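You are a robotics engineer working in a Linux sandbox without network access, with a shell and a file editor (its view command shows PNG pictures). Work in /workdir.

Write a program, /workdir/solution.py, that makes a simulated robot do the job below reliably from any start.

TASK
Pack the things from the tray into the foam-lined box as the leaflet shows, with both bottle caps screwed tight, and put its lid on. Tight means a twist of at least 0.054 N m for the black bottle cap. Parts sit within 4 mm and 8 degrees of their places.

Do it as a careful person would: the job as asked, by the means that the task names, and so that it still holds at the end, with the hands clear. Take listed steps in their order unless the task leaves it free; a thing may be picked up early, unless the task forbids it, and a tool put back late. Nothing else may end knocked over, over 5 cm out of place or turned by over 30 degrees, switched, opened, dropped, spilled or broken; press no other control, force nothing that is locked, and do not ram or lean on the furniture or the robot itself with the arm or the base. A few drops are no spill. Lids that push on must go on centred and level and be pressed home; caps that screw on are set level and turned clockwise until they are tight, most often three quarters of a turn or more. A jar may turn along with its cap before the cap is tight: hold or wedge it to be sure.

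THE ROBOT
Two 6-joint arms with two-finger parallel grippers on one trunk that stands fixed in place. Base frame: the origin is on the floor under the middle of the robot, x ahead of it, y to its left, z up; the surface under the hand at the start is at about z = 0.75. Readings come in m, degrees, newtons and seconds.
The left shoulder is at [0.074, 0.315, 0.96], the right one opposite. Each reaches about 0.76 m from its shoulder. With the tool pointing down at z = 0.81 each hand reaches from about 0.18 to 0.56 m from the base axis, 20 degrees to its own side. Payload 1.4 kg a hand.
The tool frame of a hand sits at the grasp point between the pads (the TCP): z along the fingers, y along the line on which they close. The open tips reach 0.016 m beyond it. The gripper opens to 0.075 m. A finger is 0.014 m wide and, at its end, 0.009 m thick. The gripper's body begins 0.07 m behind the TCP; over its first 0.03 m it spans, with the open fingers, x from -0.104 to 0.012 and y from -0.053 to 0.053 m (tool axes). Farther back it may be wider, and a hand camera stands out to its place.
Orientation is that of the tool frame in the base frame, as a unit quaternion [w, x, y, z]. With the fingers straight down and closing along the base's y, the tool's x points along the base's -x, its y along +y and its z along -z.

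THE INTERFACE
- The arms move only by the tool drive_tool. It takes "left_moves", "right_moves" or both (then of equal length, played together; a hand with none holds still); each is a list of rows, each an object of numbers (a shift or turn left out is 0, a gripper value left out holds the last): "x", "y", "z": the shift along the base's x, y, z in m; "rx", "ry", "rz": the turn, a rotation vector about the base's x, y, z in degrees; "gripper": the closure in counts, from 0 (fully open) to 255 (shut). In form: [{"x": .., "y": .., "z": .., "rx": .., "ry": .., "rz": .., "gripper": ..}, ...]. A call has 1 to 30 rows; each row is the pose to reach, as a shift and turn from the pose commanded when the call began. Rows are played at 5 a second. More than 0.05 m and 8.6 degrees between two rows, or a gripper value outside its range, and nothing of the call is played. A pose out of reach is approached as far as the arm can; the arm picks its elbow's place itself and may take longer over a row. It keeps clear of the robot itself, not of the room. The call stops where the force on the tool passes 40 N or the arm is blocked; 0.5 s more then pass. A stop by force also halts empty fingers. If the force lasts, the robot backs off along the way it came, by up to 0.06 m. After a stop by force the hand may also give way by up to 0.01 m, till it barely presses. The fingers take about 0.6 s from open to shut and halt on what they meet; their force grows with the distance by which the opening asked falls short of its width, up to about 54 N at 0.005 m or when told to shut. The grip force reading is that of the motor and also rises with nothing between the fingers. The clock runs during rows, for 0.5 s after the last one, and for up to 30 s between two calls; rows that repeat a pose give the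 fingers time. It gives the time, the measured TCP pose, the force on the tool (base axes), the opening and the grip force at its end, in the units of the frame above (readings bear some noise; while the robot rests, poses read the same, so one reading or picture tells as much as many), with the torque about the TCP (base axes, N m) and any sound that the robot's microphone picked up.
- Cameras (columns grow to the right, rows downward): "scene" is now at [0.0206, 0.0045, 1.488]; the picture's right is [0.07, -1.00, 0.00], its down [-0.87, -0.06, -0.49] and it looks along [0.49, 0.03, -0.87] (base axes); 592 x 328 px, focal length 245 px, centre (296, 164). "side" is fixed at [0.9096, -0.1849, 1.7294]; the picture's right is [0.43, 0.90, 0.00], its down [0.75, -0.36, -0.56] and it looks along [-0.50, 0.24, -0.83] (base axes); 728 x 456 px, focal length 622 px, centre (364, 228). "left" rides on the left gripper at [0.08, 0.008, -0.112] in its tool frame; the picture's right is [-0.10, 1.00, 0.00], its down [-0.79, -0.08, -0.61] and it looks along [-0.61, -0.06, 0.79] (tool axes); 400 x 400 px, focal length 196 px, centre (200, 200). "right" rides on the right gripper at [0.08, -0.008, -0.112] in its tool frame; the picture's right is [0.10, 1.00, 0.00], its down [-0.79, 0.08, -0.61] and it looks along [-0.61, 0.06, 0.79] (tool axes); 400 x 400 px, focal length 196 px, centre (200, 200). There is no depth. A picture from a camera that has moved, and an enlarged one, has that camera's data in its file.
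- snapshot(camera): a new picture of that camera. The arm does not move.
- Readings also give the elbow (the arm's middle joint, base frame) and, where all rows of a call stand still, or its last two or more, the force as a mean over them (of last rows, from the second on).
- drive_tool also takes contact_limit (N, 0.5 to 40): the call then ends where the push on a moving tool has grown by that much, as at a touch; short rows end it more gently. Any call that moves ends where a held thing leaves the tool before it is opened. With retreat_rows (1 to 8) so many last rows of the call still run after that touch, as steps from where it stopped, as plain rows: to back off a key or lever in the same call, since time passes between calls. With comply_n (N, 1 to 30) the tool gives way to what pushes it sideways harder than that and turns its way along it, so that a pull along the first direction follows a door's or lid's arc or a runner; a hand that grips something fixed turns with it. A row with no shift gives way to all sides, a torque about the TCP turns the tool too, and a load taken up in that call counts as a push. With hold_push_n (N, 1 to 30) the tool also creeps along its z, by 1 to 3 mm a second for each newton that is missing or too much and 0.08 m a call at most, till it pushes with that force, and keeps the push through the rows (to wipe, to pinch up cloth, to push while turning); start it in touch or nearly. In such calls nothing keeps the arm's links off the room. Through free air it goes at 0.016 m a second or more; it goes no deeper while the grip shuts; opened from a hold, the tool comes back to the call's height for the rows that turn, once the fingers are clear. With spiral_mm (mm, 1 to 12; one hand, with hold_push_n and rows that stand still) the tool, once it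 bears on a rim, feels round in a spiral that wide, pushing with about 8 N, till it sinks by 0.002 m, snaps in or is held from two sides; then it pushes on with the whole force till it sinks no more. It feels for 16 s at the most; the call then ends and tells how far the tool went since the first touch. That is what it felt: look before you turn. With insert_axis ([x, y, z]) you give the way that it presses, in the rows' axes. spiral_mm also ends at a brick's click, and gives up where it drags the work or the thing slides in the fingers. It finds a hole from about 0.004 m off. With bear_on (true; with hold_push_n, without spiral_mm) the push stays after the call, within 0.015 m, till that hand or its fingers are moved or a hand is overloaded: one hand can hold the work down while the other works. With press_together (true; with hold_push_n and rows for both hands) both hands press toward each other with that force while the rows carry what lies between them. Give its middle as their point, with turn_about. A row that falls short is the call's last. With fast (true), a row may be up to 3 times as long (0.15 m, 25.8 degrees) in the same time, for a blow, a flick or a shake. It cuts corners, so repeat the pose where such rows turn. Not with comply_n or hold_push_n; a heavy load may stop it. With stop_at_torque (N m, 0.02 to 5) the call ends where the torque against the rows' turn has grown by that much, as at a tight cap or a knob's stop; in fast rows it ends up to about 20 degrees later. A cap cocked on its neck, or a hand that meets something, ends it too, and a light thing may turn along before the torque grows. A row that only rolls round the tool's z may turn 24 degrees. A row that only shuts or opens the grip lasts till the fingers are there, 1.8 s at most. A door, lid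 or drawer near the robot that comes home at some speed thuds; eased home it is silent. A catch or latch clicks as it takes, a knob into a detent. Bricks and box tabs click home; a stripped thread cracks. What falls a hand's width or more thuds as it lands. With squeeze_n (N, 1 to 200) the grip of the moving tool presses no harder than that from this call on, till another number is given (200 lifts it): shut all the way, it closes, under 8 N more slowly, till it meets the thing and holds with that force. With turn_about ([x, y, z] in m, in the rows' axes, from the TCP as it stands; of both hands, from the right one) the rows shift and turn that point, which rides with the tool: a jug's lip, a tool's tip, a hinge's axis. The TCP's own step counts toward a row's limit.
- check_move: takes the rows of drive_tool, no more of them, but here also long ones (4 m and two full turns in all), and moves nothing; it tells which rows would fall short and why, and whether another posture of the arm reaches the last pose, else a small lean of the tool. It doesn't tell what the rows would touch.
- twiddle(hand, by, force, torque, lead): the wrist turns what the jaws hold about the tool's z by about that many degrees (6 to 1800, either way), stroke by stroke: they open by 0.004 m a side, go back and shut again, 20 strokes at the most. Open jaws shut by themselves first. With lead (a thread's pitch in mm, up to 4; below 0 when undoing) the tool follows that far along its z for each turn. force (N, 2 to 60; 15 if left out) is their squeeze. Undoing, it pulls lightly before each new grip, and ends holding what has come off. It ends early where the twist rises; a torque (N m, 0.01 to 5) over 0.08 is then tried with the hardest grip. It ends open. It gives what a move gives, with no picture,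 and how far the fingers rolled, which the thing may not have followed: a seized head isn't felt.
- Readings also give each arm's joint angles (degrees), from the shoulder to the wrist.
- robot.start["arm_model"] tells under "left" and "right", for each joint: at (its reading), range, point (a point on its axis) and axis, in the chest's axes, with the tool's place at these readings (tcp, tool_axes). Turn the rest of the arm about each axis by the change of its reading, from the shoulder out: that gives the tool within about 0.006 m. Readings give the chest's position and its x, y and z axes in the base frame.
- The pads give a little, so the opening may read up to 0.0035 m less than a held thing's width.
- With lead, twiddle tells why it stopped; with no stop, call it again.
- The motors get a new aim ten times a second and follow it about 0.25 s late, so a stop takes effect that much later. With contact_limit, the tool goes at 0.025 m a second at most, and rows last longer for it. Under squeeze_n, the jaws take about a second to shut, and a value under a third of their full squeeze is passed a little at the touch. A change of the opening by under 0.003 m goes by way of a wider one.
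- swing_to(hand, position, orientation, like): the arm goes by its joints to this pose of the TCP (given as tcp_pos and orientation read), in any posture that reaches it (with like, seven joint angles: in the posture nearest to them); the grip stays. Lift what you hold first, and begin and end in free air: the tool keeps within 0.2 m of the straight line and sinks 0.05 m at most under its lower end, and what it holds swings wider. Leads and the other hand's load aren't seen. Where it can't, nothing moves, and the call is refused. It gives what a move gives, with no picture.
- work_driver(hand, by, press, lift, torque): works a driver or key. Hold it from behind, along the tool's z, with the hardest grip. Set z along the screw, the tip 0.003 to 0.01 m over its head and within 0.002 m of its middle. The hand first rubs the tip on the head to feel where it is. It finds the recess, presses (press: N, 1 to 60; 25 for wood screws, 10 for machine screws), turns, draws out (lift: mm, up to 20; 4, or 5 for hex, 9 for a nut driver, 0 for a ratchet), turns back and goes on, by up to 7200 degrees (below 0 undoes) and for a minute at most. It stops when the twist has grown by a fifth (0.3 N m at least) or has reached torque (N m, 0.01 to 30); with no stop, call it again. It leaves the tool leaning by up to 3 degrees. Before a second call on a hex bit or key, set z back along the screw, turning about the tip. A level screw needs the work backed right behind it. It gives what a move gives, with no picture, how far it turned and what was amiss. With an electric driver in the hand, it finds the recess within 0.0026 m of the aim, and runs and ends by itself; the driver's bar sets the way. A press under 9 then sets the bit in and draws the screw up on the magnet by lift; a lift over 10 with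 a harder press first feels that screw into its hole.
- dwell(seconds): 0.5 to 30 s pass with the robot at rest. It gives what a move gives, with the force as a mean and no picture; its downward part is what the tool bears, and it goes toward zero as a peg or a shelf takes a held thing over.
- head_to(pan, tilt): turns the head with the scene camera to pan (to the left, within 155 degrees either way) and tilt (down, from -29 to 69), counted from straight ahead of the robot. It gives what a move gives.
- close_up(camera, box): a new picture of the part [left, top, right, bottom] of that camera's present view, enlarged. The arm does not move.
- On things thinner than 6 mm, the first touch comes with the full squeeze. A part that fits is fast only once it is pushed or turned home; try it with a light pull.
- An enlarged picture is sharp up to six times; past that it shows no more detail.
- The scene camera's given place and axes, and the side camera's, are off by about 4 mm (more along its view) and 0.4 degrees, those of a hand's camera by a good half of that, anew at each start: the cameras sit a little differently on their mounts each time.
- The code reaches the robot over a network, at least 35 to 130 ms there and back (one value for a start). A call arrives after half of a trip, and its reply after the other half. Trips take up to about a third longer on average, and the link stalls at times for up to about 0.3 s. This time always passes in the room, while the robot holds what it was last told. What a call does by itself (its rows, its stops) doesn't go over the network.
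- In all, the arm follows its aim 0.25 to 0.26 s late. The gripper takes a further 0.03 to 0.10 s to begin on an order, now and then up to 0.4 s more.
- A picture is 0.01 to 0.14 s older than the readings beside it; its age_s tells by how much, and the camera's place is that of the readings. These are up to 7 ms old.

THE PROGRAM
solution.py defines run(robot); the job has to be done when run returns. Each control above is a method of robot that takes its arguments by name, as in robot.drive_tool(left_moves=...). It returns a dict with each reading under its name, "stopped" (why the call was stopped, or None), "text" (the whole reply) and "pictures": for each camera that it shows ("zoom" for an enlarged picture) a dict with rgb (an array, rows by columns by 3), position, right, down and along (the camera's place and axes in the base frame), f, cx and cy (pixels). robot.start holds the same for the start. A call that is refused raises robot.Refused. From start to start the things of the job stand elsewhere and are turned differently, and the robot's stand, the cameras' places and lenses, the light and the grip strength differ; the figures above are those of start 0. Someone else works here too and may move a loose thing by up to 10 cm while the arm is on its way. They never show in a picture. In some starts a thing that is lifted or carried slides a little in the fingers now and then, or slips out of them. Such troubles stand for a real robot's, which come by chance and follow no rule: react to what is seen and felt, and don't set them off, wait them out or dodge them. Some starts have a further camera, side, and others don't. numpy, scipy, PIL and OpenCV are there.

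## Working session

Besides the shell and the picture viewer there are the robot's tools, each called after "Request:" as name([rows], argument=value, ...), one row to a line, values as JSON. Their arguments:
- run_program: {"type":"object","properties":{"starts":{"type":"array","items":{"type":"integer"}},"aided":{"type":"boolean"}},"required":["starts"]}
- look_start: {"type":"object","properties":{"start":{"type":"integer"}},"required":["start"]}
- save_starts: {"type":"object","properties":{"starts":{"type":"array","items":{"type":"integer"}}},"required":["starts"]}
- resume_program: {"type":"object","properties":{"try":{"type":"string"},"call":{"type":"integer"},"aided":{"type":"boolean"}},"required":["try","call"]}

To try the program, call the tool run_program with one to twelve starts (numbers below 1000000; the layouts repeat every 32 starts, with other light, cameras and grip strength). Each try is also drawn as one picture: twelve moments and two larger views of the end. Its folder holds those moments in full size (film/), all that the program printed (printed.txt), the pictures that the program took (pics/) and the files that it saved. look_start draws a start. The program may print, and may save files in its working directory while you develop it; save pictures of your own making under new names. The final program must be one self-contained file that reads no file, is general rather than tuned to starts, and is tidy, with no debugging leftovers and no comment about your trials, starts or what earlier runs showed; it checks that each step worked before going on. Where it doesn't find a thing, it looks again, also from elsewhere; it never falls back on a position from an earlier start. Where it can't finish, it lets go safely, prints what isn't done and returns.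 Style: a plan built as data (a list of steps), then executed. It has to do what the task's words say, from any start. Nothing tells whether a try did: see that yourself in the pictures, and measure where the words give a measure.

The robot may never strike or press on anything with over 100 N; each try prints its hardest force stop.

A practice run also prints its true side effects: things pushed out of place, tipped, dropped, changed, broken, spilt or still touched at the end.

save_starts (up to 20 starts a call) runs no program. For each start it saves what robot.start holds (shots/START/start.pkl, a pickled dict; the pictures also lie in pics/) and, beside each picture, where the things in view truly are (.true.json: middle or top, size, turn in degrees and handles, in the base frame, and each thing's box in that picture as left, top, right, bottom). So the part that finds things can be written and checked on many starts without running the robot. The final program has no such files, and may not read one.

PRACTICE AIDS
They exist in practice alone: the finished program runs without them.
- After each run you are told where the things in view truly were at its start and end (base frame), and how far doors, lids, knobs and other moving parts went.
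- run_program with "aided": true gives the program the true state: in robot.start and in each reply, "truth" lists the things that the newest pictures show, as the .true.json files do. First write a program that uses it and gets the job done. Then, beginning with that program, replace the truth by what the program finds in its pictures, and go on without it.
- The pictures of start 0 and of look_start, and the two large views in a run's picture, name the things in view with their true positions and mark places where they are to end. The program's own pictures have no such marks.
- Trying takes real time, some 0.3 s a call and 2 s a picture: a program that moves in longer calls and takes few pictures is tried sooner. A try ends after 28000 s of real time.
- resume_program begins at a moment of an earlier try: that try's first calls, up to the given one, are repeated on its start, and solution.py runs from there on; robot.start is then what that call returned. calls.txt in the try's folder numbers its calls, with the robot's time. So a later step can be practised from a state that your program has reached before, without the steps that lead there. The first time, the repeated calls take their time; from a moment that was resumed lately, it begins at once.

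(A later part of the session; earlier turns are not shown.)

View /workdir/runs/036_start201/film.png

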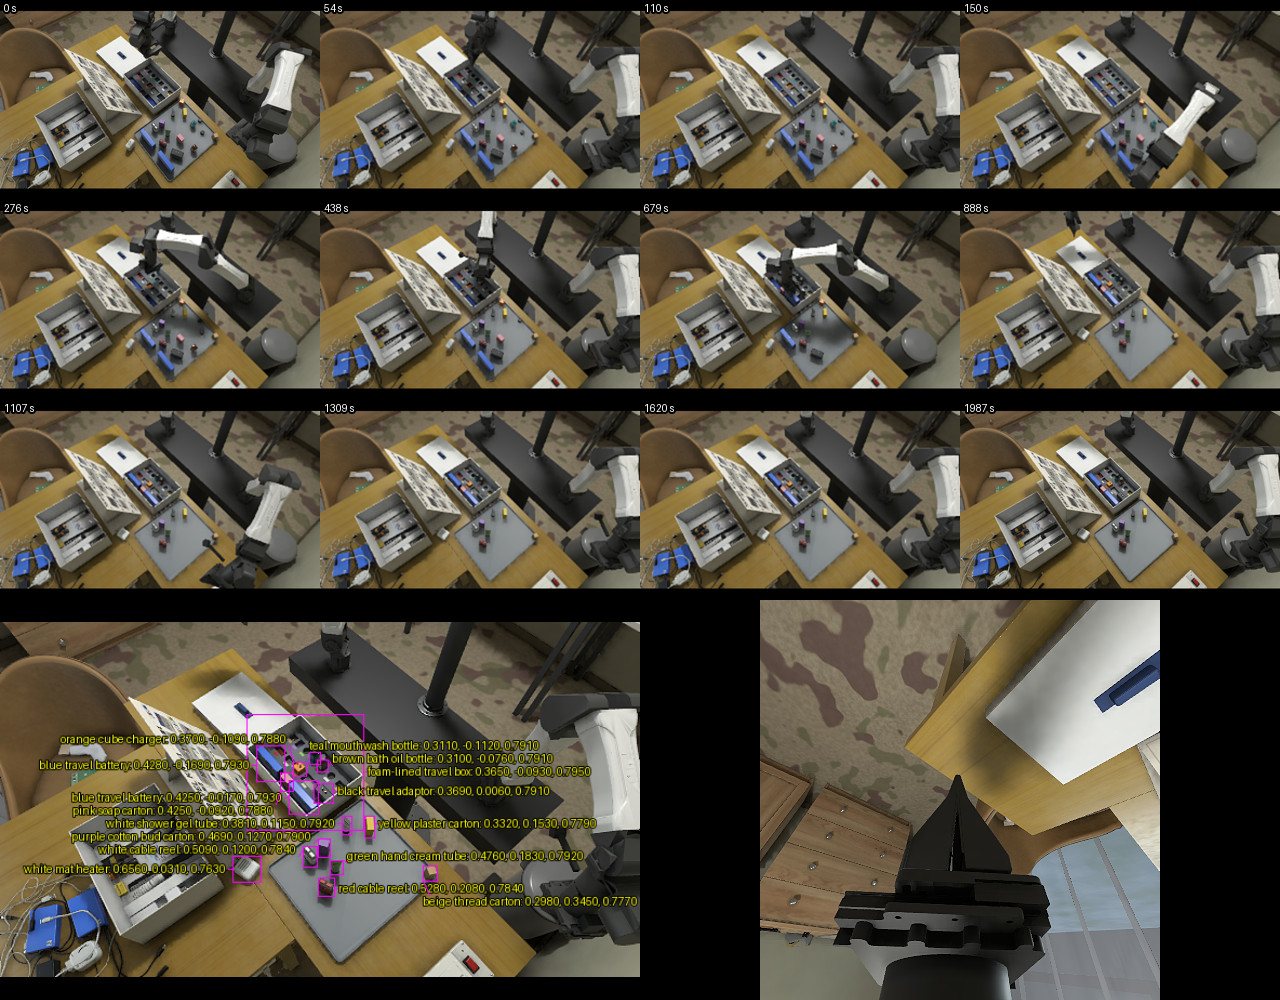

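```bash
cd /workdir && ls runs/036_start200 | head -30; awk -F'[][ ]' '$2>=660 && $2<=1075' runs/036_start200/log.txt | grep -v -E "around box| box 0|seek" | cut -c1-210
```

```text
calls.txt
film
film.png
fits.pkl
job1.pkl
job10.pkl
job11.pkl
job12.pkl
job13.pkl
job2.pkl
job3.pkl
job4.pkl
job5.pkl
job6.pkl
job7.pkl
job8.pkl
job9.pkl
log.txt
pics
printed.txt
rec.pkl
solution.py
views.pkl
[660 1181s 177c]  in [0.1 -0.2 -13.7 | 0.0 0.1 0.0] [ 1.5 -0.8  0.5]
[661 1182s 177c]  down to [-0.1 0.0 5.6 | 0.0 0.2 0.1] [ 0.4 -1.3  4.9]
[665 1186s 177c]  seated green tube 0.76 0.82 69 [-0.3 -1.2 -0.2 | -0.7 -1.1 0.0] [-0.1 -0.3 7.4 | -0.2 -4.1 -0.3]
[665 1186s 179c] white tube white tube left final cost 3.4 slant 15 tilt 0 [10.236  0.    58.557] [ 0. -1.  0.]
[667 1192s 179c]  sight 0.76 119 [0.4 0.3 -0.2 | 0.2 0.0 -1.4]
[672 1196s 179c]  sight 0.71 116 [0.1 0.0 0.0 | -0.2 -0.0 0.0]
[673 1197s 179c]  down [0.5 -0.4 -1.0 | -0.2 0.0 -0.1] [ 1.1 -1.2  0.2]
[674 1197s 180c]  last sight 0.7 109 [-0.5 -0.5 0.4 | -0.0 -0.1 0.0]
[675 1199s 180c]  grip 0.0117 0.018000000000000002 [0.7 -0.8 1.1 | 0.2 -0.1 0.2] [-1.7 -1.2  0.3]
[678 1203s 180c] TROUBLE pack the tubes Lost('the white tube has slipped out of the fingers') check_hold:1964<look_at_hold:1988<pick:1957<picking:64<pack:1865
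[678 1203s 180c] == pack the tubes 2
[687 1227s 182c] spot 0.8 1095 [0.376 0.048 0.75 ] -88.90380695908479
[687 1227s 182c] follow [2.6 0.9 0.9 | 0.1 -0.0 -0.3]
[694 1245s 184c] spot 0.92 843 [ 0.364 -0.374  0.75 ] -79.76466607217719
[721 1310s 186c] tray 0.8 1017 [0.5 2.2 -0.4 | -0.0 0.1 -0.0]
[728 1347s 207c] confirm white tube [(0.83, 112), (0.82, 122), (0.8, 122)] [0.394 0.275 0.766]
[728 1347s 212c] white tube white tube left rest cost 16.4 slant 2 tilt 1 [ 0. 13. 27.] [-1.  0.  0.]
[730 1356s 213c]  sight 0.81 112 [0.2 0.6 0.3 | -0.1 0.1 0.0]
[735 1360s 213c]  sight 0.85 100 [-0.2 0.5 0.1 | -0.1 -0.2 0.0]
[736 1361s 213c]  down [-0.7 -0.6 -1.3 | 0.4 -0.1 0.1] [ 1.3 -0.2  0.8]
[738 1362s 213c]  last sight 0.86 89 [0.1 0.1 0.1 | -0.0 0.0 0.0]
[739 1364s 213c]  grip 0.0229 0.03 [-0.0 -0.4 -0.0 | -0.1 -0.0 -0.1] [0.1 0.3 0.4]
[742 1367s 213c]  hold 0.66 0.9 113 [0.1 0.1 -0.2 | -0.2 0.1 0.0] [0.0 -2.2 -0.9 | -3.0 0.2 -0.1] 1
[742 1367s 213c]  opening 0.0229
[744 1370s 213c]  hold 0.9 0.92 112 [0.2 -0.3 0.9 | -0.1 -0.2 -0.0] [0.1 -0.2 1.2 | -0.7 -0.1 -0.2] 1
[749 1377s 214c]  set down [-0.6 -1.8 0.7 | -0.1 -0.1 0.1] [-0.4 -0.3  3.9]
[753 1382s 214c]  sight 0.81 133 [-2.3 -0.2 2.7 | 0.1 0.3 0.0]
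[753 1382s 218c] white tube white tube left rest cost 11.1 slant 45 tilt -0 [ 0.     9.192 49.192] [-1.  0.  0.]
[755 1390s 219c]  sight 0.56 131 [-0.3 0.2 0.0 | 0.0 0.6 0.0]
[758 1392s 219c]  sight 0.49 128 [-0.4 0.6 -0.4 | -0.0 1.2 0.0]
[759 1394s 219c]  down [0.7 0.3 0.9 | 0.2 -0.1 0.2] [ 0.4  0.3 -0.1]
[760 1394s 219c]  last sight 0.4 118 [0.4 0.6 0.0 | 0.1 0.1 0.0]
[761 1395s 219c]  grip 0.025 0.03 [0.1 0.5 0.5 | 0.0 0.0 -0.1] [0.4 0.2 0.4]
[764 1398s 219c]  hold 0.62 0.8 104 [0.4 0.0 -0.1 | 0.1 1.5 0.0] [1.0 3.2 0.1 | 9.6 -0.9 -0.3] 1
[764 1398s 219c]  opening 0.025
[764 1398s 224c]  replanned False 13.843419198203424
[767 1412s 225c]  hold 0.87 0.88 110 [-0.6 -0.4 0.2 | -0.1 0.7 0.1] [-0.7 -0.2 1.6 | -0.4 0.8 0.2] 1
[772 1418s 225c]  set down [-2.9 0.5 -3.4 | 0.7 0.1 -0.4] [-3.2 -1.2  1.2]
[776 1423s 225c]  sight 0.61 132 [-1.7 -0.7 3.3 | 0.1 -0.8 0.0]
[776 1423s 227c] white tube white tube left askew cost 17.4 slant 0 tilt -0 [ 2.505 10.    28.446] [ 0.866 -0.     0.5  ]
[779 1432s 227c]  sight 0.71 118 [-1.9 -0.1 -4.2 | -0.0 3.3 -0.0]
[783 1435s 228c]  sight 0.69 127 [-1.0 0.3 1.0 | 0.0 0.8 0.0]
[784 1436s 228c]  down [0.7 0.8 0.5 | 0.0 -0.0 0.1] [-0.2  0.5  0.6]
[785 1436s 228c]  last sight 0.66 112 [0.2 -0.1 -0.3 | 0.1 0.3 -0.0]
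[786 1439s 228c]  grip 0.0226 0.052000000000000005 [-0.5 1.3 4.2 | -0.5 -0.2 -0.2] [-4.7 -1.1  0.9]
[789 1442s 228c]  hold 0.8 0.82 64 [0.0 0.1 0.0 | 0.1 -0.4 0.0] [0.0 -0.1 0.3 | 2.0 -0.6 0.3] 1
[789 1442s 228c]  opening 0.0226
[789 1442s 235c]  replanned False inf
[791 1451s 235c]  hold 0.8 0.85 64 [-0.0 0.1 0.0 | 0.0 -0.4 0.0] [-0.1 -3.3 2.0 | 1.1 -0.2 0.1] 1
[796 1458s 235c]  set down [-0.8 2.0 -0.7 | 0.4 0.0 -0.3] [ 0.1 -0.8  2.2]
[800 1462s 235c]  sight 0.81 118 [1.5 -0.9 0.3 | 0.0 -2.9 0.2]
[800 1462s 239c] white tube white tube left rest cost 11.4 slant 50 tilt -0 [ 0.     9.192 49.192] [-1.  0.  0.]
[804 1475s 239c]  sight 0.67 111 [0.6 -0.5 5.3 | 0.1 -1.8 0.1]
[807 1477s 239c]  sight 0.5 121 [0.3 -0.8 0.4 | 0.1 -1.8 0.1]
[808 1478s 239c]  down [-1.8 0.4 -1.3 | -0.2 0.1 0.3] [ 0.9 -0.1  0.8]
[813 1482s 239c]  last sight 0.39 110 [-0.0 -0.5 0.1 | -0.0 0.1 0.0]
[814 1483s 239c]  grip 0.025 0.03 [-2.8 2.1 -1.1 | -0.1 -0.0 0.2] [-0.7  0.4  0.7]
[817 1487s 239c] TROUBLE pack the tubes Lost('the white tube has slipped out of the fingers') check_hold:1964<look_at_hold:1988<pick:1957<picking:64<pack:1865
[817 1487s 239c] == pack the tubes 2
[826 1510s 242c] spot 0.84 1004 [0.376 0.049 0.75 ] -88.76570677801989
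[826 1510s 242c] follow [-0.7 0.1 0.4 | -0.0 0.0 0.1]
[832 1528s 244c] spot 0.88 800 [ 0.364 -0.376  0.751] -79.99692238508014
[861 1597s 246c] tray 0.87 1004 [1.2 3.4 1.2 | -0.1 0.0 0.7]
[868 1637s 271c] confirm white tube [(0.66, 122), (0.66, 122), (0.76, 114)] [0.584 0.464 0.765]
[868 1637s 273c] white tube white tube left askew cost 15.6 slant 1 tilt -1 [ 1.929 13.    27.517] [ 0.966 -0.     0.259]
[871 1642s 273c]  sight 0.76 129 [0.5 0.1 -1.4 | -0.0 -0.1 0.0]
[876 1646s 273c]  sight 0.73 131 [-0.7 0.1 0.3 | 0.0 0.2 -0.0]
[877 1648s 273c]  down [0.8 0.4 -4.0 | 0.1 0.1 0.3] [ 0.9 -0.1  0.9]
[881 1650s 273c]  last sight 0.68 129 [0.2 0.2 0.3 | -0.0 -0.0 -0.0]
[882 1652s 273c]  grip 0.0217 0.044 [0.0 -0.2 1.6 | -0.2 -0.1 -0.1] [3.6 0.9 0.1]
[886 1656s 274c]  hold 0.88 0.87 58 [-0.1 -0.1 0.1 | 0.0 -0.0 0.0] [-0.2 0.3 -0.2 | -0.6 0.1 0.0] 1
[886 1656s 274c]  opening 0.0217
[886 1656s 279c]  replanned False 13.111488577235082
[889 1669s 279c]  hold 0.93 0.94 56 [-0.2 -0.2 0.1 | -0.2 0.0 0.0] [-0.2 -0.3 0.1 | -1.5 0.1 0.0] 1
[894 1676s 279c]  set down [0.5 0.5 -0.2 | -0.1 -0.0 -0.0] [ 0.1 -1.4  4.4]
[898 1681s 279c]  sight 0.64 132 [-0.2 0.6 3.4 | 0.0 -0.7 0.0]
[898 1681s 283c] white tube white tube left rest cost 10.8 slant 45 tilt -0 [ 0.     9.192 49.192] [-1.  0.  0.]
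[901 1693s 283c]  sight 0.55 131 [0.1 -0.1 -1.3 | -0.0 0.1 0.0]
[904 1695s 283c]  sight 0.49 128 [-0.1 0.6 -0.2 | 0.1 0.9 -0.0]
[905 1697s 283c]  down [-1.3 1.0 -0.3 | -0.1 -0.2 0.0] [ 0.5 -0.7  0.2]
[908 1698s 283c]  last sight 0.41 119 [-0.6 -0.1 0.1 | 0.2 -0.0 0.0]
[909 1700s 283c]  grip 0.0249 0.03 [0.2 -0.9 -0.0 | 0.2 0.1 -0.2] [ 0.4 -0.4  0.8]
[912 1703s 284c]  hold 0.47 0.67 102 [-0.9 0.5 -0.2 | -0.4 0.6 -0.0] [-0.6 2.7 -0.8 | 7.8 0.7 0.2] 1
[912 1703s 285c]  hold 0.67 0.67 108 [-0.0 0.0 0.0 | -0.0 0.0 0.0] [0.0 0.1 -0.9 | 1.2 -0.1 0.1] 21
[912 1703s 285c]  opening 0.0249
[912 1703s 288c]  replanned False 13.608931008982996
[915 1716s 289c]  hold 0.86 0.85 108 [0.2 0.0 -0.1 | -0.2 -0.1 -0.0] [0.3 -0.1 -0.4 | -0.2 -0.1 -0.1] 1
[920 1723s 289c]  set down [-0.7 0.7 -1.1 | 0.3 -0.1 0.0] [-1.4 -0.1  0.6]
[924 1727s 289c]  sight 0.59 132 [1.8 -0.2 1.3 | 0.0 -2.8 0.0]
[924 1727s 292c] white tube white tube left rest cost 11.1 slant 45 tilt -0 [ 0.     9.192 49.192] [-1.  0.  0.]
[926 1733s 293c]  sight 0.55 132 [0.4 -0.3 0.5 | 0.0 -0.8 -0.0]
[932 1737s 293c]  sight 0.5 126 [0.3 1.0 -0.6 | -0.1 -1.7 -0.0]
[933 1739s 293c]  down [0.3 -1.0 0.9 | 0.2 0.2 0.2] [-0.1  0.1  1.4]
[937 1741s 293c]  last sight 0.4 119 [-0.5 0.1 0.0 | 0.1 -0.0 0.0]
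[938 1743s 293c]  grip 0.0251 0.03 [0.2 0.0 -0.1 | 0.0 0.0 -0.0] [ 0.3 -0.3  0.2]
[941 1746s 293c]  hold 0.54 0.71 97 [-1.4 -0.2 -0.2 | -0.8 0.2 -0.1] [-1.9 3.1 2.3 | 8.7 1.3 -0.2] 1
[941 1746s 293c]  opening 0.0251
[941 1746s 297c]  replanned False 13.847718779254297
[943 1752s 297c]  hold 0.89 0.84 98 [-0.2 0.1 0.0 | 0.3 0.8 -0.1] [-0.2 0.3 0.7 | 0.2 0.5 -0.1] 1
[948 1759s 297c]  set down [-1.8 0.8 -1.4 | 0.3 -0.1 -0.4] [-0.8  0.   1.5]
[952 1763s 297c]  sight 0.59 132 [-1.6 -0.9 3.5 | 0.1 -0.6 0.0]
[952 1763s 299c] white tube white tube left askew cost 17.5 slant 0 tilt -0 [ 2.505 10.    28.446] [ 0.866 -0.     0.5  ]
[956 1773s 299c]  sight 0.7 118 [0.1 -0.1 -5.3 | -0.0 3.1 -0.0]
[960 1775s 299c]  sight 0.67 126 [-0.4 0.3 1.2 | 0.0 0.7 0.0]
[961 1777s 299c]  down [0.6 -0.4 -2.1 | 0.2 -0.1 0.1] [-0.2 -0.7 -0.2]
[963 1778s 299c]  last sight 0.59 113 [-0.1 0.1 -0.1 | 0.0 0.1 -0.0]
[964 1780s 299c]  grip 0.0227 0.052000000000000005 [-0.4 1.6 2.6 | -0.5 0.2 -0.1] [-4.7 -2.8  0.7]
[970 1786s 300c]  hold 0.8 0.88 61 [-0.0 0.1 -0.0 | 0.1 0.1 0.0] [-0.3 -1.7 1.9 | 5.3 1.3 0.0] 1
[970 1786s 300c]  opening 0.0227
[970 1786s 305c]  replanned False inf
[972 1794s 305c]  hold 0.84 0.86 61 [-0.1 -0.0 0.1 | 0.0 0.0 0.0] [-0.2 -0.9 1.1 | 3.1 0.2 0.1] 1
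[974 1794s 305c]  around thread 0.16 0.84 61
[978 1801s 306c]  set down [-1.2 -1.5 0.7 | 0.1 0.1 -0.4] [-3.1 -1.9  2. ]
[982 1805s 306c]  sight 0.77 117 [-2.1 -0.5 0.6 | 0.1 2.5 -0.2]
[982 1805s 311c] white tube white tube left rest cost 11.0 slant 50 tilt -0 [ 0.     7.071 45.071] [-1.  0.  0.]
[986 1819s 311c]  sight 0.71 105 [0.3 -0.3 6.1 | 0.1 -1.3 0.1]
[991 1823s 311c]  sight 0.51 120 [-0.0 -0.9 0.3 | 0.1 -1.3 0.1]
[992 1825s 311c]  down [-0.5 -2.1 -0.3 | 0.3 0.0 0.1] [-2.8 -2.5 -0.6]
[996 1827s 312c]  last sight 0.37 106 [0.7 -1.3 0.2 | 0.2 0.0 -0.0]
[997 1829s 312c]  grip 0.0256 0.03 [1.3 -0.9 0.6 | 0.3 0.1 -0.1] [-0.5 -0.2 -0.4]
[1000 1832s 312c]  hold 0.44 0.62 93 [-2.6 -1.8 0.1 | -0.5 1.2 0.1] [-0.8 -4.4 -2.5 | 0.9 0.6 -0.5] 1
[1000 1832s 315c]  hold 0.62 0.64 98 [-0.0 0.0 -0.0 | 0.0 -0.0 -0.0] [1.5 -10.8 2.3 | -9.2 -1.0 -0.2] 21
[1000 1832s 315c]  opening 0.0256
[1000 1832s 319c]  replanned False 13.990962747741083
[1002 1842s 319c]  hold 0.77 0.81 114 [0.4 -0.3 0.0 | -0.1 -0.1 -0.1] [-1.8 3.6 -2.1 | 3.4 1.3 -0.3] 1
[1007 1849s 319c]  set down [-1.6 -2.3 -0.1 | -0.0 0.1 -0.1] [-1.5  0.5  1.1]
[1011 1853s 319c]  sight 0.56 130 [-4.3 -0.1 0.8 | 0.0 1.5 -0.0]
[1011 1853s 333c] awkward white tube
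[1011 1853s 357c] white tube white tube left rest cost 11.4 slant 50 tilt 0 [ 0.     9.356 36.959] [-1.  0.  0.]
[1013 1885s 357c]  sight 0.61 106 [-0.4 0.2 -1.2 | 0.0 -0.3 0.0]
[1017 1888s 357c]  sight 0.5 125 [0.9 0.0 -0.3 | 0.0 -1.6 -0.0]
[1018 1890s 357c]  down [1.6 -0.5 1.0 | -0.1 0.6 -0.3] [ 0.  -0.3  0. ]
[1020 1891s 357c]  last sight 0.44 114 [0.0 0.5 -0.0 | -0.0 0.0 0.0]
[1021 1892s 357c]  grip 0.0235 0.03 [0.8 -0.5 -0.0 | 0.1 0.0 0.1] [ 0.5 -0.1  0.2]
[1024 1895s 357c]  hold 0.55 0.59 99 [-0.5 0.3 -0.0 | -0.2 -0.0 -0.2] [-0.7 0.4 0.7 | 0.2 0.5 0.1] 1
[1024 1895s 360c]  hold 0.55 0.59 99 [-0.5 0.3 -0.0 | -0.2 -0.0 -0.2] [-0.7 0.4 0.7 | 0.2 0.5 0.1] 21
[1024 1895s 360c]  opening 0.0233
[1027 1905s 360c]  hold 0.5 0.56 94 [-0.9 0.3 -0.1 | -0.3 0.2 -0.0] [-0.5 2.7 2.8 | 8.5 0.5 -0.2] 1
[1027 1905s 362c]  hold 0.5 0.71 94 [-0.9 0.3 -0.1 | -0.3 0.2 -0.0] [0.5 1.4 -24.7 | 5.1 -0.6 -0.2] 21
[1032 1914s 362c]  set down [-0.4 -0.4 -2.8 | -0.2 0.0 0.0] [ 1.  -0.3  0. ]
[1036 1918s 362c]  sight 0.76 160 [-4.6 6.2 0.0 | 0.1 0.1 0.3]
[1036 1918s 367c] white tube white tube left final cost 3.4 slant 15 tilt 0 [-10.236   0.     58.557] [0. 1. 0.]
[1038 1927s 367c]  sight 0.73 114 [-0.1 -0.8 0.0 | 0.1 0.0 -0.1]
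[1042 1930s 367c]  sight 0.74 116 [-0.1 -0.0 0.2 | 0.0 -0.0 -0.1]
[1043 1932s 367c]  down [-0.5 -0.1 -2.3 | -0.1 -0.0 -0.1] [ 0.4 -0.5  0. ]
[1046 1934s 367c]  last sight 0.74 109 [0.5 0.2 0.4 | -0.0 0.1 -0.0]
[1047 1935s 367c]  grip 0.0117 0.018000000000000002 [1.4 0.0 2.3 | 0.1 0.1 0.2] [-0.2 -0.4  0.3]
[1050 1938s 367c]  hold 0.8 0.84 81 [0.5 -0.5 0.1 | -0.3 -0.4 -0.3] [1.1 -0.7 0.4 | -0.8 -2.2 -0.1] 1
[1050 1938s 367c]  opening 0.0117
[1053 1946s 368c]  hold 0.81 0.84 76 [0.1 -0.1 -0.1 | -0.4 -0.1 0.0] [1.9 0.0 -0.3 | -0.2 -3.9 0.2] 1
[1056 1950s 368c]  hold 0.84 0.84 67 [0.1 0.2 -0.0 | 0.2 -0.1 0.0] [1.1 0.1 -0.9 | 0.3 -1.0 -0.2] 1
[1059 1955s 368c]  at [0.2 -0.0 5.2 | 0.0 -0.1 0.1]
[1060 1956s 368c]  in [-0.7 0.7 -14.8 | 0.1 0.1 0.0] [-1.3  0.5 -0.1]
[1061 1958s 368c]  down to [-0.5 -0.0 2.7 | 0.1 0.1 -0.1] [ 0.1 -0.4  4.7]
[1065 1962s 369c]  seated white tube 0.83 0.79 68 [-0.0 0.8 -0.3 | 0.7 -0.6 0.2] [-1.3 0.0 13.4 | -0.7 -10.7 0.3]
[1065 1962s 369c] saved 10
[1065 1962s 369c] == pack the cartons 1
[1065 1962s 371c] thread thread left rest cost 7.8 slant 45 tilt -0 [-4.243  0.    34.243] [0. 1. 0.]
[1067 1970s 371c]  sight 0.83 84 [3.7 6.5 0.7 | 0.0 -0.1 0.4]
[1070 1972s 372c]  sight 0.78 96 [1.0 -0.2 1.2 | 0.0 0.1 0.3]
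[1071 1974s 372c]  down [0.7 0.9 -0.1 | -0.2 0.3 -0.4] [0.1 0.  1.1]
[1075 1976s 372c]  last sight 0.68 40 [0.1 -0.7 0.5 | 0.2 -0.0 -0.1]
```

```bash
cd /workdir && awk -F'[][ ]' '$2>=745 && $2<=856' runs/036_start206/log.txt | grep -v -E "around box|seek" | cut -c1-170 | head -90
```

```text
[747 1418s 296c]  hold 0.71 0.83 85 [-0.2 -0.0 -0.3 | 0.4 -0.2 -0.3] [1.4 -0.2 -2.3 | -0.0 -2.4 -0.3] 1
[747 1418s 296c]  opening 0.0137
[750 1425s 296c]  hold 0.76 0.8 90 [0.2 0.1 -0.2 | 0.0 -0.3 -0.1] [1.3 0.2 -2.1 | 0.2 -1.5 0.1] 1
[750 1425s 296c]  box 0.77 245 [-0.9 0.8 0.8 | 0.1 0.0 0.1]
[753 1428s 297c]  hold 0.66 0.66 90 [0.0 -0.1 0.1 | -0.1 0.2 0.2] [-0.1 -0.1 0.1 | -0.1 0.7 0.3] 1
[753 1428s 299c]  hold 0.66 0.67 90 [0.0 -0.1 0.1 | -0.1 0.2 0.2] [10.0 -0.1 -9.4 | -0.0 -18.1 -0.3] 21
[753 1428s 299c]  box 0.86 94 [0.3 -0.2 -0.3 | -0.0 0.0 0.1]
[755 1434s 299c]  at [-0.9 -0.1 5.5 | -0.0 -0.1 0.0]
[756 1436s 299c]  in [1.2 0.0 -10.7 | 0.1 -0.2 -0.1] [-0.4 -0.1  0.5]
[757 1437s 299c]  down to [1.0 -0.0 4.2 | 0.1 -0.2 -0.0] [ 0.2 -0.3  0.4]
[761 1441s 299c]  box 0.81 157 [0.3 -0.4 -0.4 | 0.2 0.0 -0.3]
[761 1441s 300c]  seated green tube 0.64 0.72 72 [-0.4 0.7 -0.7 | 0.6 -1.7 0.4] [-0.9 0.1 7.0 | -0.2 -5.3 -0.7]
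[768 1456s 300c]  box 0.8 127 [0.5 0.7 0.0 | 0.2 -0.0 0.2]
[768 1456s 300c]  box 0.82 68 [0.5 0.2 -0.1 | -0.0 0.0 0.1]
[768 1456s 301c]  box 0.79 71 [0.1 0.4 -0.0 | 0.0 0.1 0.2]
[768 1456s 301c]  seated green tube 0.6 0.61 266 [-0.6 0.2 -0.4 | 0.2 0.2 -0.1] [-0.5 0.7 -0.3 | 0.5 0.2 -0.1]
[768 1456s 303c] white tube white tube left final cost 4.2 slant 15 tilt -0 [10.236  0.    58.557] [ 0. -1.  0.]
[770 1463s 303c]  sight 0.65 118 [0.2 -0.2 0.2 | 0.1 -0.0 0.8]
[774 1466s 303c]  sight 0.53 116 [-0.4 -0.2 0.1 | 0.0 -0.0 0.1]
[775 1468s 303c]  down [0.5 -1.2 0.6 | -0.1 0.0 0.2] [ 1.8  0.2 -0.7]
[778 1469s 303c]  last sight 0.56 107 [-0.1 -0.2 0.1 | 0.0 -0.0 -0.0]
[779 1470s 303c]  grip 0.0111 0.018000000000000002 [0.0 0.0 -0.0 | 0.0 0.0 0.0] [-1.4  0.9  0.5]
[782 1473s 304c]  hold 0.63 0.74 86 [-0.0 -0.2 0.0 | -0.2 -0.0 0.1] [-2.7 -0.3 -1.8 | -0.7 2.8 -0.1] 1
[782 1473s 304c]  opening 0.0111
[784 1477s 304c]  hold 0.63 0.65 89 [-0.1 0.1 0.0 | -0.3 0.1 -0.1] [-0.3 -0.0 0.3 | -0.3 1.2 -0.0] 1
[784 1477s 306c]  hold 0.63 0.67 89 [-0.1 0.1 0.0 | -0.3 0.1 -0.1] [-6.6 -0.0 -8.4 | -0.4 2.1 -0.0] 21
[784 1477s 306c]  box 0.81 438 [0.3 -1.1 0.7 | -0.2 -0.3 0.1]
[787 1482s 306c]  hold 0.71 0.76 89 [0.1 -0.1 0.1 | -0.1 -0.0 -0.1] [1.1 -0.2 0.2 | -0.1 -2.2 -0.0] 1
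[787 1482s 307c]  box 0.9 123 [-0.2 0.5 0.0 | -0.0 0.1 -0.1]
[790 1487s 307c]  at [0.1 -0.4 4.7 | -0.1 0.0 -0.0]
[791 1489s 307c]  in [0.1 0.2 -3.1 | 0.1 -0.0 -0.1] [-0.1  0.1  7.6]
[792 1489s 307c]  box 0.86 91 [-0.0 0.0 -0.7 | -0.0 -0.0 -0.0]
[792 1489s 307c]  rests 0.75 75 [2.3 -0.2 0.0 | -0.2 -0.6 0.5] [2.1 -0.4 0.0 | -0.4 -0.6 0.5]
[795 1493s 307c]  in [-5.1 -1.9 -1.6 | -0.4 0.7 0.2] [-0.7 -0.5  5.5]
[796 1493s 307c]  box 0.91 90 [0.4 -0.1 -0.7 | -0.1 -0.1 -0.0]
[796 1493s 307c]  rests 0.56 87 [-1.7 -0.5 -0.2 | 2.6 1.8 0.2] [3.4 1.8 -0.1 | 3.0 1.0 0.0]
[799 1497s 307c]  in [-6.2 -1.1 -0.5 | 0.6 1.8 0.1] [-0.1  0.1  7.6]
[800 1497s 307c]  box 0.85 94 [0.7 -0.1 -0.9 | -0.1 -0.0 0.0]
[800 1497s 307c]  rests 0.54 93 [-3.1 2.4 -0.2 | 3.0 2.9 1.3] [3.8 2.7 -0.1 | 2.3 1.1 1.2]
[803 1501s 307c]  in [5.3 1.0 1.0 | 1.2 0.0 0.5] [-0.2  0.2  9.6]
[804 1501s 307c]  box 0.88 93 [0.8 -1.1 -0.8 | -0.1 -0.0 0.1]
[804 1501s 307c]  rests 0.47 94 [4.6 2.0 -0.0 | 2.4 -0.0 0.2] [0.8 0.6 -0.0 | 1.1 -0.1 -0.1]
[807 1505s 307c]  in [7.6 1.2 -0.9 | 1.2 -1.2 0.7] [-0.2  0.  10. ]
[808 1505s 307c]  box 0.89 90 [-0.6 0.2 -0.9 | -0.0 0.0 0.0]
[808 1505s 307c]  rests 0.46 100 [9.4 -0.9 -0.0 | -0.1 -1.8 0.6] [0.1 -1.9 0.0 | -1.3 -0.6 -0.0]
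[811 1509s 307c]  in [-0.4 -1.7 -1.5 | -0.3 -0.3 0.0] [-1.4  1.  11.4]
[812 1509s 308c]  box 0.87 88 [0.0 -0.1 -0.9 | -0.0 0.0 0.1]
[812 1509s 308c]  rests 0.49 101 [-1.2 -0.5 -0.1 | -1.2 -0.4 0.4] [0.2 0.3 -0.1 | -0.9 -0.0 0.4]
[815 1513s 308c]  in [0.3 0.4 -0.8 | -0.2 0.0 0.3] [-0.2 -0.3  8.2]
[816 1513s 308c]  box 0.88 87 [-0.2 -0.1 -0.8 | -0.0 0.0 0.0]
[816 1513s 308c]  rests 0.47 98 [1.0 -1.6 -0.0 | 0.3 -0.1 0.3] [0.3 -0.8 -0.0 | 0.5 -0.1 -0.0]
[819 1518s 308c]  in [0.1 0.2 -0.7 | 0.0 -0.0 0.4] [-0.9  0.5  8.4]
[820 1518s 308c]  box 0.89 85 [-0.4 0.2 -0.7 | -0.0 0.1 -0.0]
[820 1518s 308c]  rests 0.47 100 [1.2 2.0 -0.0 | -0.3 -0.2 -0.3] [-0.0 0.7 -0.0 | -0.4 -0.1 -0.7]
[823 1522s 308c]  in [-0.4 0.7 -0.9 | 0.1 -0.4 -0.6] [-0.6 -0.5  9.1]
[824 1522s 308c]  box 0.9 89 [-0.4 0.1 -0.8 | -0.0 0.1 0.0]
[824 1522s 308c]  rests 0.46 94 [-1.7 -0.8 0.0 | 0.3 -0.1 -0.7] [-0.2 -0.9 0.0 | 0.2 0.3 -0.1]
[827 1526s 308c]  in [-0.1 -0.8 -0.5 | -0.0 0.2 0.2] [-0.7  0.9 10.2]
[828 1526s 308c]  box 0.89 90 [-0.2 -0.2 -0.8 | -0.1 0.0 -0.1]
[828 1526s 308c]  rests 0.49 99 [1.6 -1.3 -0.0 | -0.3 -0.0 0.7] [0.1 -0.1 -0.0 | -0.4 -0.2 0.4]
[831 1530s 308c]  in [-0.6 0.8 -0.8 | -0.5 0.1 -0.1] [-0.1  1.2  8.5]
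[832 1530s 309c]  box 0.88 91 [-0.7 0.6 -0.9 | 0.0 0.1 -0.0]
[832 1530s 309c]  rests 0.47 102 [-0.8 1.8 0.1 | -0.9 -0.0 0.0] [-0.3 -0.1 0.1 | -0.4 -0.1 0.1]
[835 1534s 309c]  in [-0.2 -1.0 -0.8 | -0.1 -0.2 0.1] [-1.3 -0.7  8.5]
[836 1534s 309c]  box 0.89 91 [-0.1 -0.5 -0.7 | -0.1 0.1 -0.1]
[836 1534s 309c]  rests 0.44 100 [-1.1 -2.3 0.1 | -1.5 -1.3 0.5] [-0.3 -0.2 0.1 | -1.4 -1.1 0.3]
[839 1538s 309c]  in [-1.1 0.4 -0.3 | -1.0 0.0 0.0] [-0.2  0.7  7.6]
[840 1538s 309c]  box 0.87 92 [-0.5 0.2 -0.5 | -0.0 0.0 -0.1]
[840 1538s 309c]  rests 0.46 95 [2.1 1.2 -0.1 | 1.0 0.7 1.1] [0.9 0.2 -0.1 | 1.9 0.7 1.1]
[842 1540s 309c] TROUBLE pack the tubes Trouble('the white tube does not go into its place') enter:2014<insert:2021<deliver:1895<pack:1866<attempt:2290
[842 1540s 309c] == pack the tubes 2
[845 1544s 309c]  hold 0.5 0.58 95 [0.4 1.0 -0.2 | 0.6 -0.2 0.0] [2.6 0.1 3.3 | 0.2 -1.6 -0.0] 1
[845 1544s 312c]  hold 0.5 0.67 95 [0.4 1.0 -0.2 | 0.6 -0.2 0.0] [12.1 -0.1 6.6 | -0.2 -18.4 0.8] 21
[850 1556s 312c]  set down [-16.2 -3.8 5.2 | -0.5 3.4 -0.1] [-0.8 -1.1  2.8]
[854 1560s 312c]  sight 0.21 116 [1.3 -2.5 -0.1 | -0.0 0.0 0.6]
[854 1560s 312c] TROUBLE pack the tubes Lost('the white tube is not where it was') sight:1707<set_down:2105<put_back:2249<recover:2257<attempt:2290
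[854 1560s 312c] == pack the tubes 2
```

```bash
cd /workdir && awk -F'[][ ]' '$2>=728 && $2<=856' runs/036_start207/log.txt | grep -v -E "around box|seek" | cut -c1-170 | head -50; echo; awk -F'[][ ]' '$2>=360 && $2<=400' runs/036_start202/log.txt | grep -v -E "around box|seek" | cut -c1-170
```

```text
[730 1239s 188c]  sight 0.9 84 [-0.2 0.2 -0.8 | 0.0 -0.0 -0.4]
[730 1239s 190c] thread thread right final cost 4.9 slant 0 tilt -0 [ 0.  0. 45.] [ 0. -1.  0.]
[734 1256s 190c]  sight 0.72 84 [2.1 1.6 0.5 | -0.1 -0.0 0.2]
[736 1256s 190c]  around cotton buds 0.28 0.82 51
[739 1258s 190c]  sight 0.72 86 [-0.7 0.6 0.8 | -0.2 -0.0 -0.1]
[740 1260s 190c]  down [0.6 1.6 -2.7 | 0.2 0.0 0.4] [ 0.3 -0.1  0.7]
[743 1262s 190c]  last sight 0.78 86 [-0.1 0.2 -0.4 | -0.0 0.0 0.0]
[744 1263s 190c]  grip 0.0186 0.02 [0.0 -0.2 1.5 | 0.0 0.2 -0.1] [-1.7 -2.8  0. ]
[747 1266s 191c]  hold 0.51 0.56 74 [-0.2 0.0 0.1 | -0.4 -0.2 -0.0] [-0.9 0.2 -1.9 | 0.0 -1.6 -0.1] 1
[747 1266s 192c]  hold 0.51 0.76 74 [-0.2 0.0 0.1 | -0.4 -0.2 -0.0] [-40.7 0.0 -6.8 | -0.0 39.4 -0.1] 21
[747 1266s 192c]  opening 0.0186
[747 1266s 195c]  replanned False 7.61325678426809
[750 1281s 195c]  hold 0.44 0.84 18 [0.9 0.0 -0.0 | 0.0 -0.2 -0.0] [1.3 -0.3 -1.2 | -0.1 -2.0 0.0] 1
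[755 1287s 195c]  set down [-0.0 0.9 -4.9 | -0.0 0.0 0.2] [-0.1 -0.1 -0.4]
[759 1291s 195c]  sight 0.36 40 [-0.6 4.2 -0.0 | -0.0 -0.0 0.1]
[759 1291s 196c] thread thread right final cost 4.2 slant 0 tilt -0 [ 0.  0. 45.] [0. 1. 0.]
[762 1300s 196c]  sight 0.33 86 [-1.5 -3.0 -0.1 | -0.0 -0.0 0.6]
[762 1300s 196c] TROUBLE pack the cartons Lost('the thread is not where it was') sight:1707<reach_round:1931<pick:1944<picking:64<pack:1865
[762 1300s 196c] == pack the cartons 2
[769 1314s 199c] spot 0.65 924 [ 0.362 -0.048  0.75 ] -93.61137958280027
[769 1314s 199c] follow [-0.5 0.4 -0.5 | -0.1 0.2 0.0]
[776 1333s 202c] spot 0.82 702 [ 0.359 -0.366  0.752] -85.3636154656072
[803 1399s 204c] tray 0.88 1060 [0.0 -0.2 1.9 | -0.2 0.0 0.0]
[810 1438s 228c] confirm thread [(0.47, 86), (0.4, 86), (0.46, 86)] [0.351 0.565 0.761]
[817 1471s 244c] confirm thread [(0.47, 86), (0.39, 86), (0.53, 86)] [0.396 0.565 0.762]
[845 1547s 257c] confirm thread [(0.93, 56), (0.83, 93), (0.85, 95)] [ 0.377 -0.286  0.788]
[852 1564s 258c]  print [[0.0, -2.54, 0.0, -4.45, 0.0, -4.37], [0.0, 0.0, 0.0, 0.0, -0.58, 0.0], [0.0, 1.19, 0.0, 3.47, 0.0, 3.39], [0.0, 0.0, 0.0, 0.0, 0.0, -0.41]]

[364 756s 127c]  box 0.86 244 [0.2 -0.3 0.2 | 0.0 0.0 -0.2]
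[364 756s 127c]  screwed 546 0.71 [-0.1 0.5 0.3 | -0.8 -0.2 0.0] [-17.204 -54.6    62.371]
[364 756s 127c] saved 6
[364 756s 127c] == pack the soap and the batteries 1
[364 756s 130c] soap soap left final cost 5.8 slant 30 tilt 0 [15.5    0.    59.258] [ 0. -1.  0.]
[369 773s 130c]  sight 0.93 91 [0.8 1.6 -0.7 | 0.2 -0.2 0.9]
[373 776s 131c]  sight 0.93 108 [-0.1 -0.1 1.0 | 0.0 -0.1 -0.1]
[374 778s 131c]  down [1.5 -1.2 -0.0 | 0.2 0.1 -0.2] [-0.8 -0.4 -0.3]
[376 778s 131c]  last sight 0.89 108 [0.2 -0.9 0.3 | 0.0 -0.0 -0.0]
[377 780s 131c]  grip 0.019 0.02 [-0.1 -0.3 0.0 | 0.1 -0.0 0.1] [-1.5  0.7 -0.3]
[380 783s 131c]  hold 0.85 0.86 71 [-0.1 -0.0 -0.2 | -0.1 0.4 -0.1] [-0.1 0.0 -0.1 | -0.0 0.4 -0.3] 1
[380 783s 131c]  opening 0.019
[384 789s 131c]  hold 0.85 0.86 70 [0.1 0.0 -0.2 | 0.1 0.0 -0.1] [0.1 -0.0 -0.3 | 0.2 0.0 0.1] 1
[384 789s 132c]  box 0.91 778 [-1.4 -1.2 0.1 | -0.0 0.3 0.1]
[385 791s 132c] TROUBLE pack the soap and the batteries Trouble('something is in the way of the soap') enter:1993<insert:2021<deliver:1895<pack:1866<attempt:2290
[385 791s 132c] == pack the soap and the batteries 2
[388 794s 132c]  hold 0.89 0.89 71 [-0.0 0.0 -0.0 | 0.1 0.4 0.0] [0.1 0.0 0.1 | 0.1 0.5 0.0] 1
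[393 806s 132c]  set down [-1.2 -1.6 0.1 | -0.3 0.2 0.2] [-1.3  0.2  0.8]
[397 810s 132c]  sight 0.93 110 [-0.6 -0.5 -0.7 | -0.0 -0.2 0.1]
```

```bash
cd /workdir && cat sf.py && python sf.py 036_start206 787-808 300 && cp v/a.png v/b.png && python sf.py 036_start207 743-759 330
```

```text
"""sf.py run n0 n1 [size]: the program's pictures with their fits drawn in"""
from dev import *
run=sys.argv[1];run=[d for d in sorted(os.listdir('runs')) if d.startswith(run)][0]
ns=set()
for a in sys.argv[2].split(','):
    a=list(map(int,a.split('-')));ns|=set(range(a[0],a[-1]+1))
size=int(sys.argv[3]) if len(sys.argv)>3 else 400
F=loadall(f'runs/{run}/fits.pkl');ims=[];lab=[];B=box_shape()
for v in views(run,ns=ns):
    k=size/v.rgb.shape[1];im=cv2.resize(v.rgb,(size,size),interpolation=cv2.INTER_AREA if k<1 else cv2.INTER_CUBIC)
    for n,kind,pose in F:
        if n==v.n:
            sh=B if kind=='box' else SHAPES[kind];p,a,w=visible_edges(sh,pose,v)
            for u in (v.project(apply(pose,p)) if len(p) else []):
                x,y=((u+.5)*k).astype(int);im[y:y+1+(size>450),x:x+1+(size>450)]=(0,255,255) if kind=='box' else (255,255,0)
    ims.append(im);lab.append(f'{v.n} {v.tag}')
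mont(ims,min(len(ims),1600//size),'v/a.png',lab)
```

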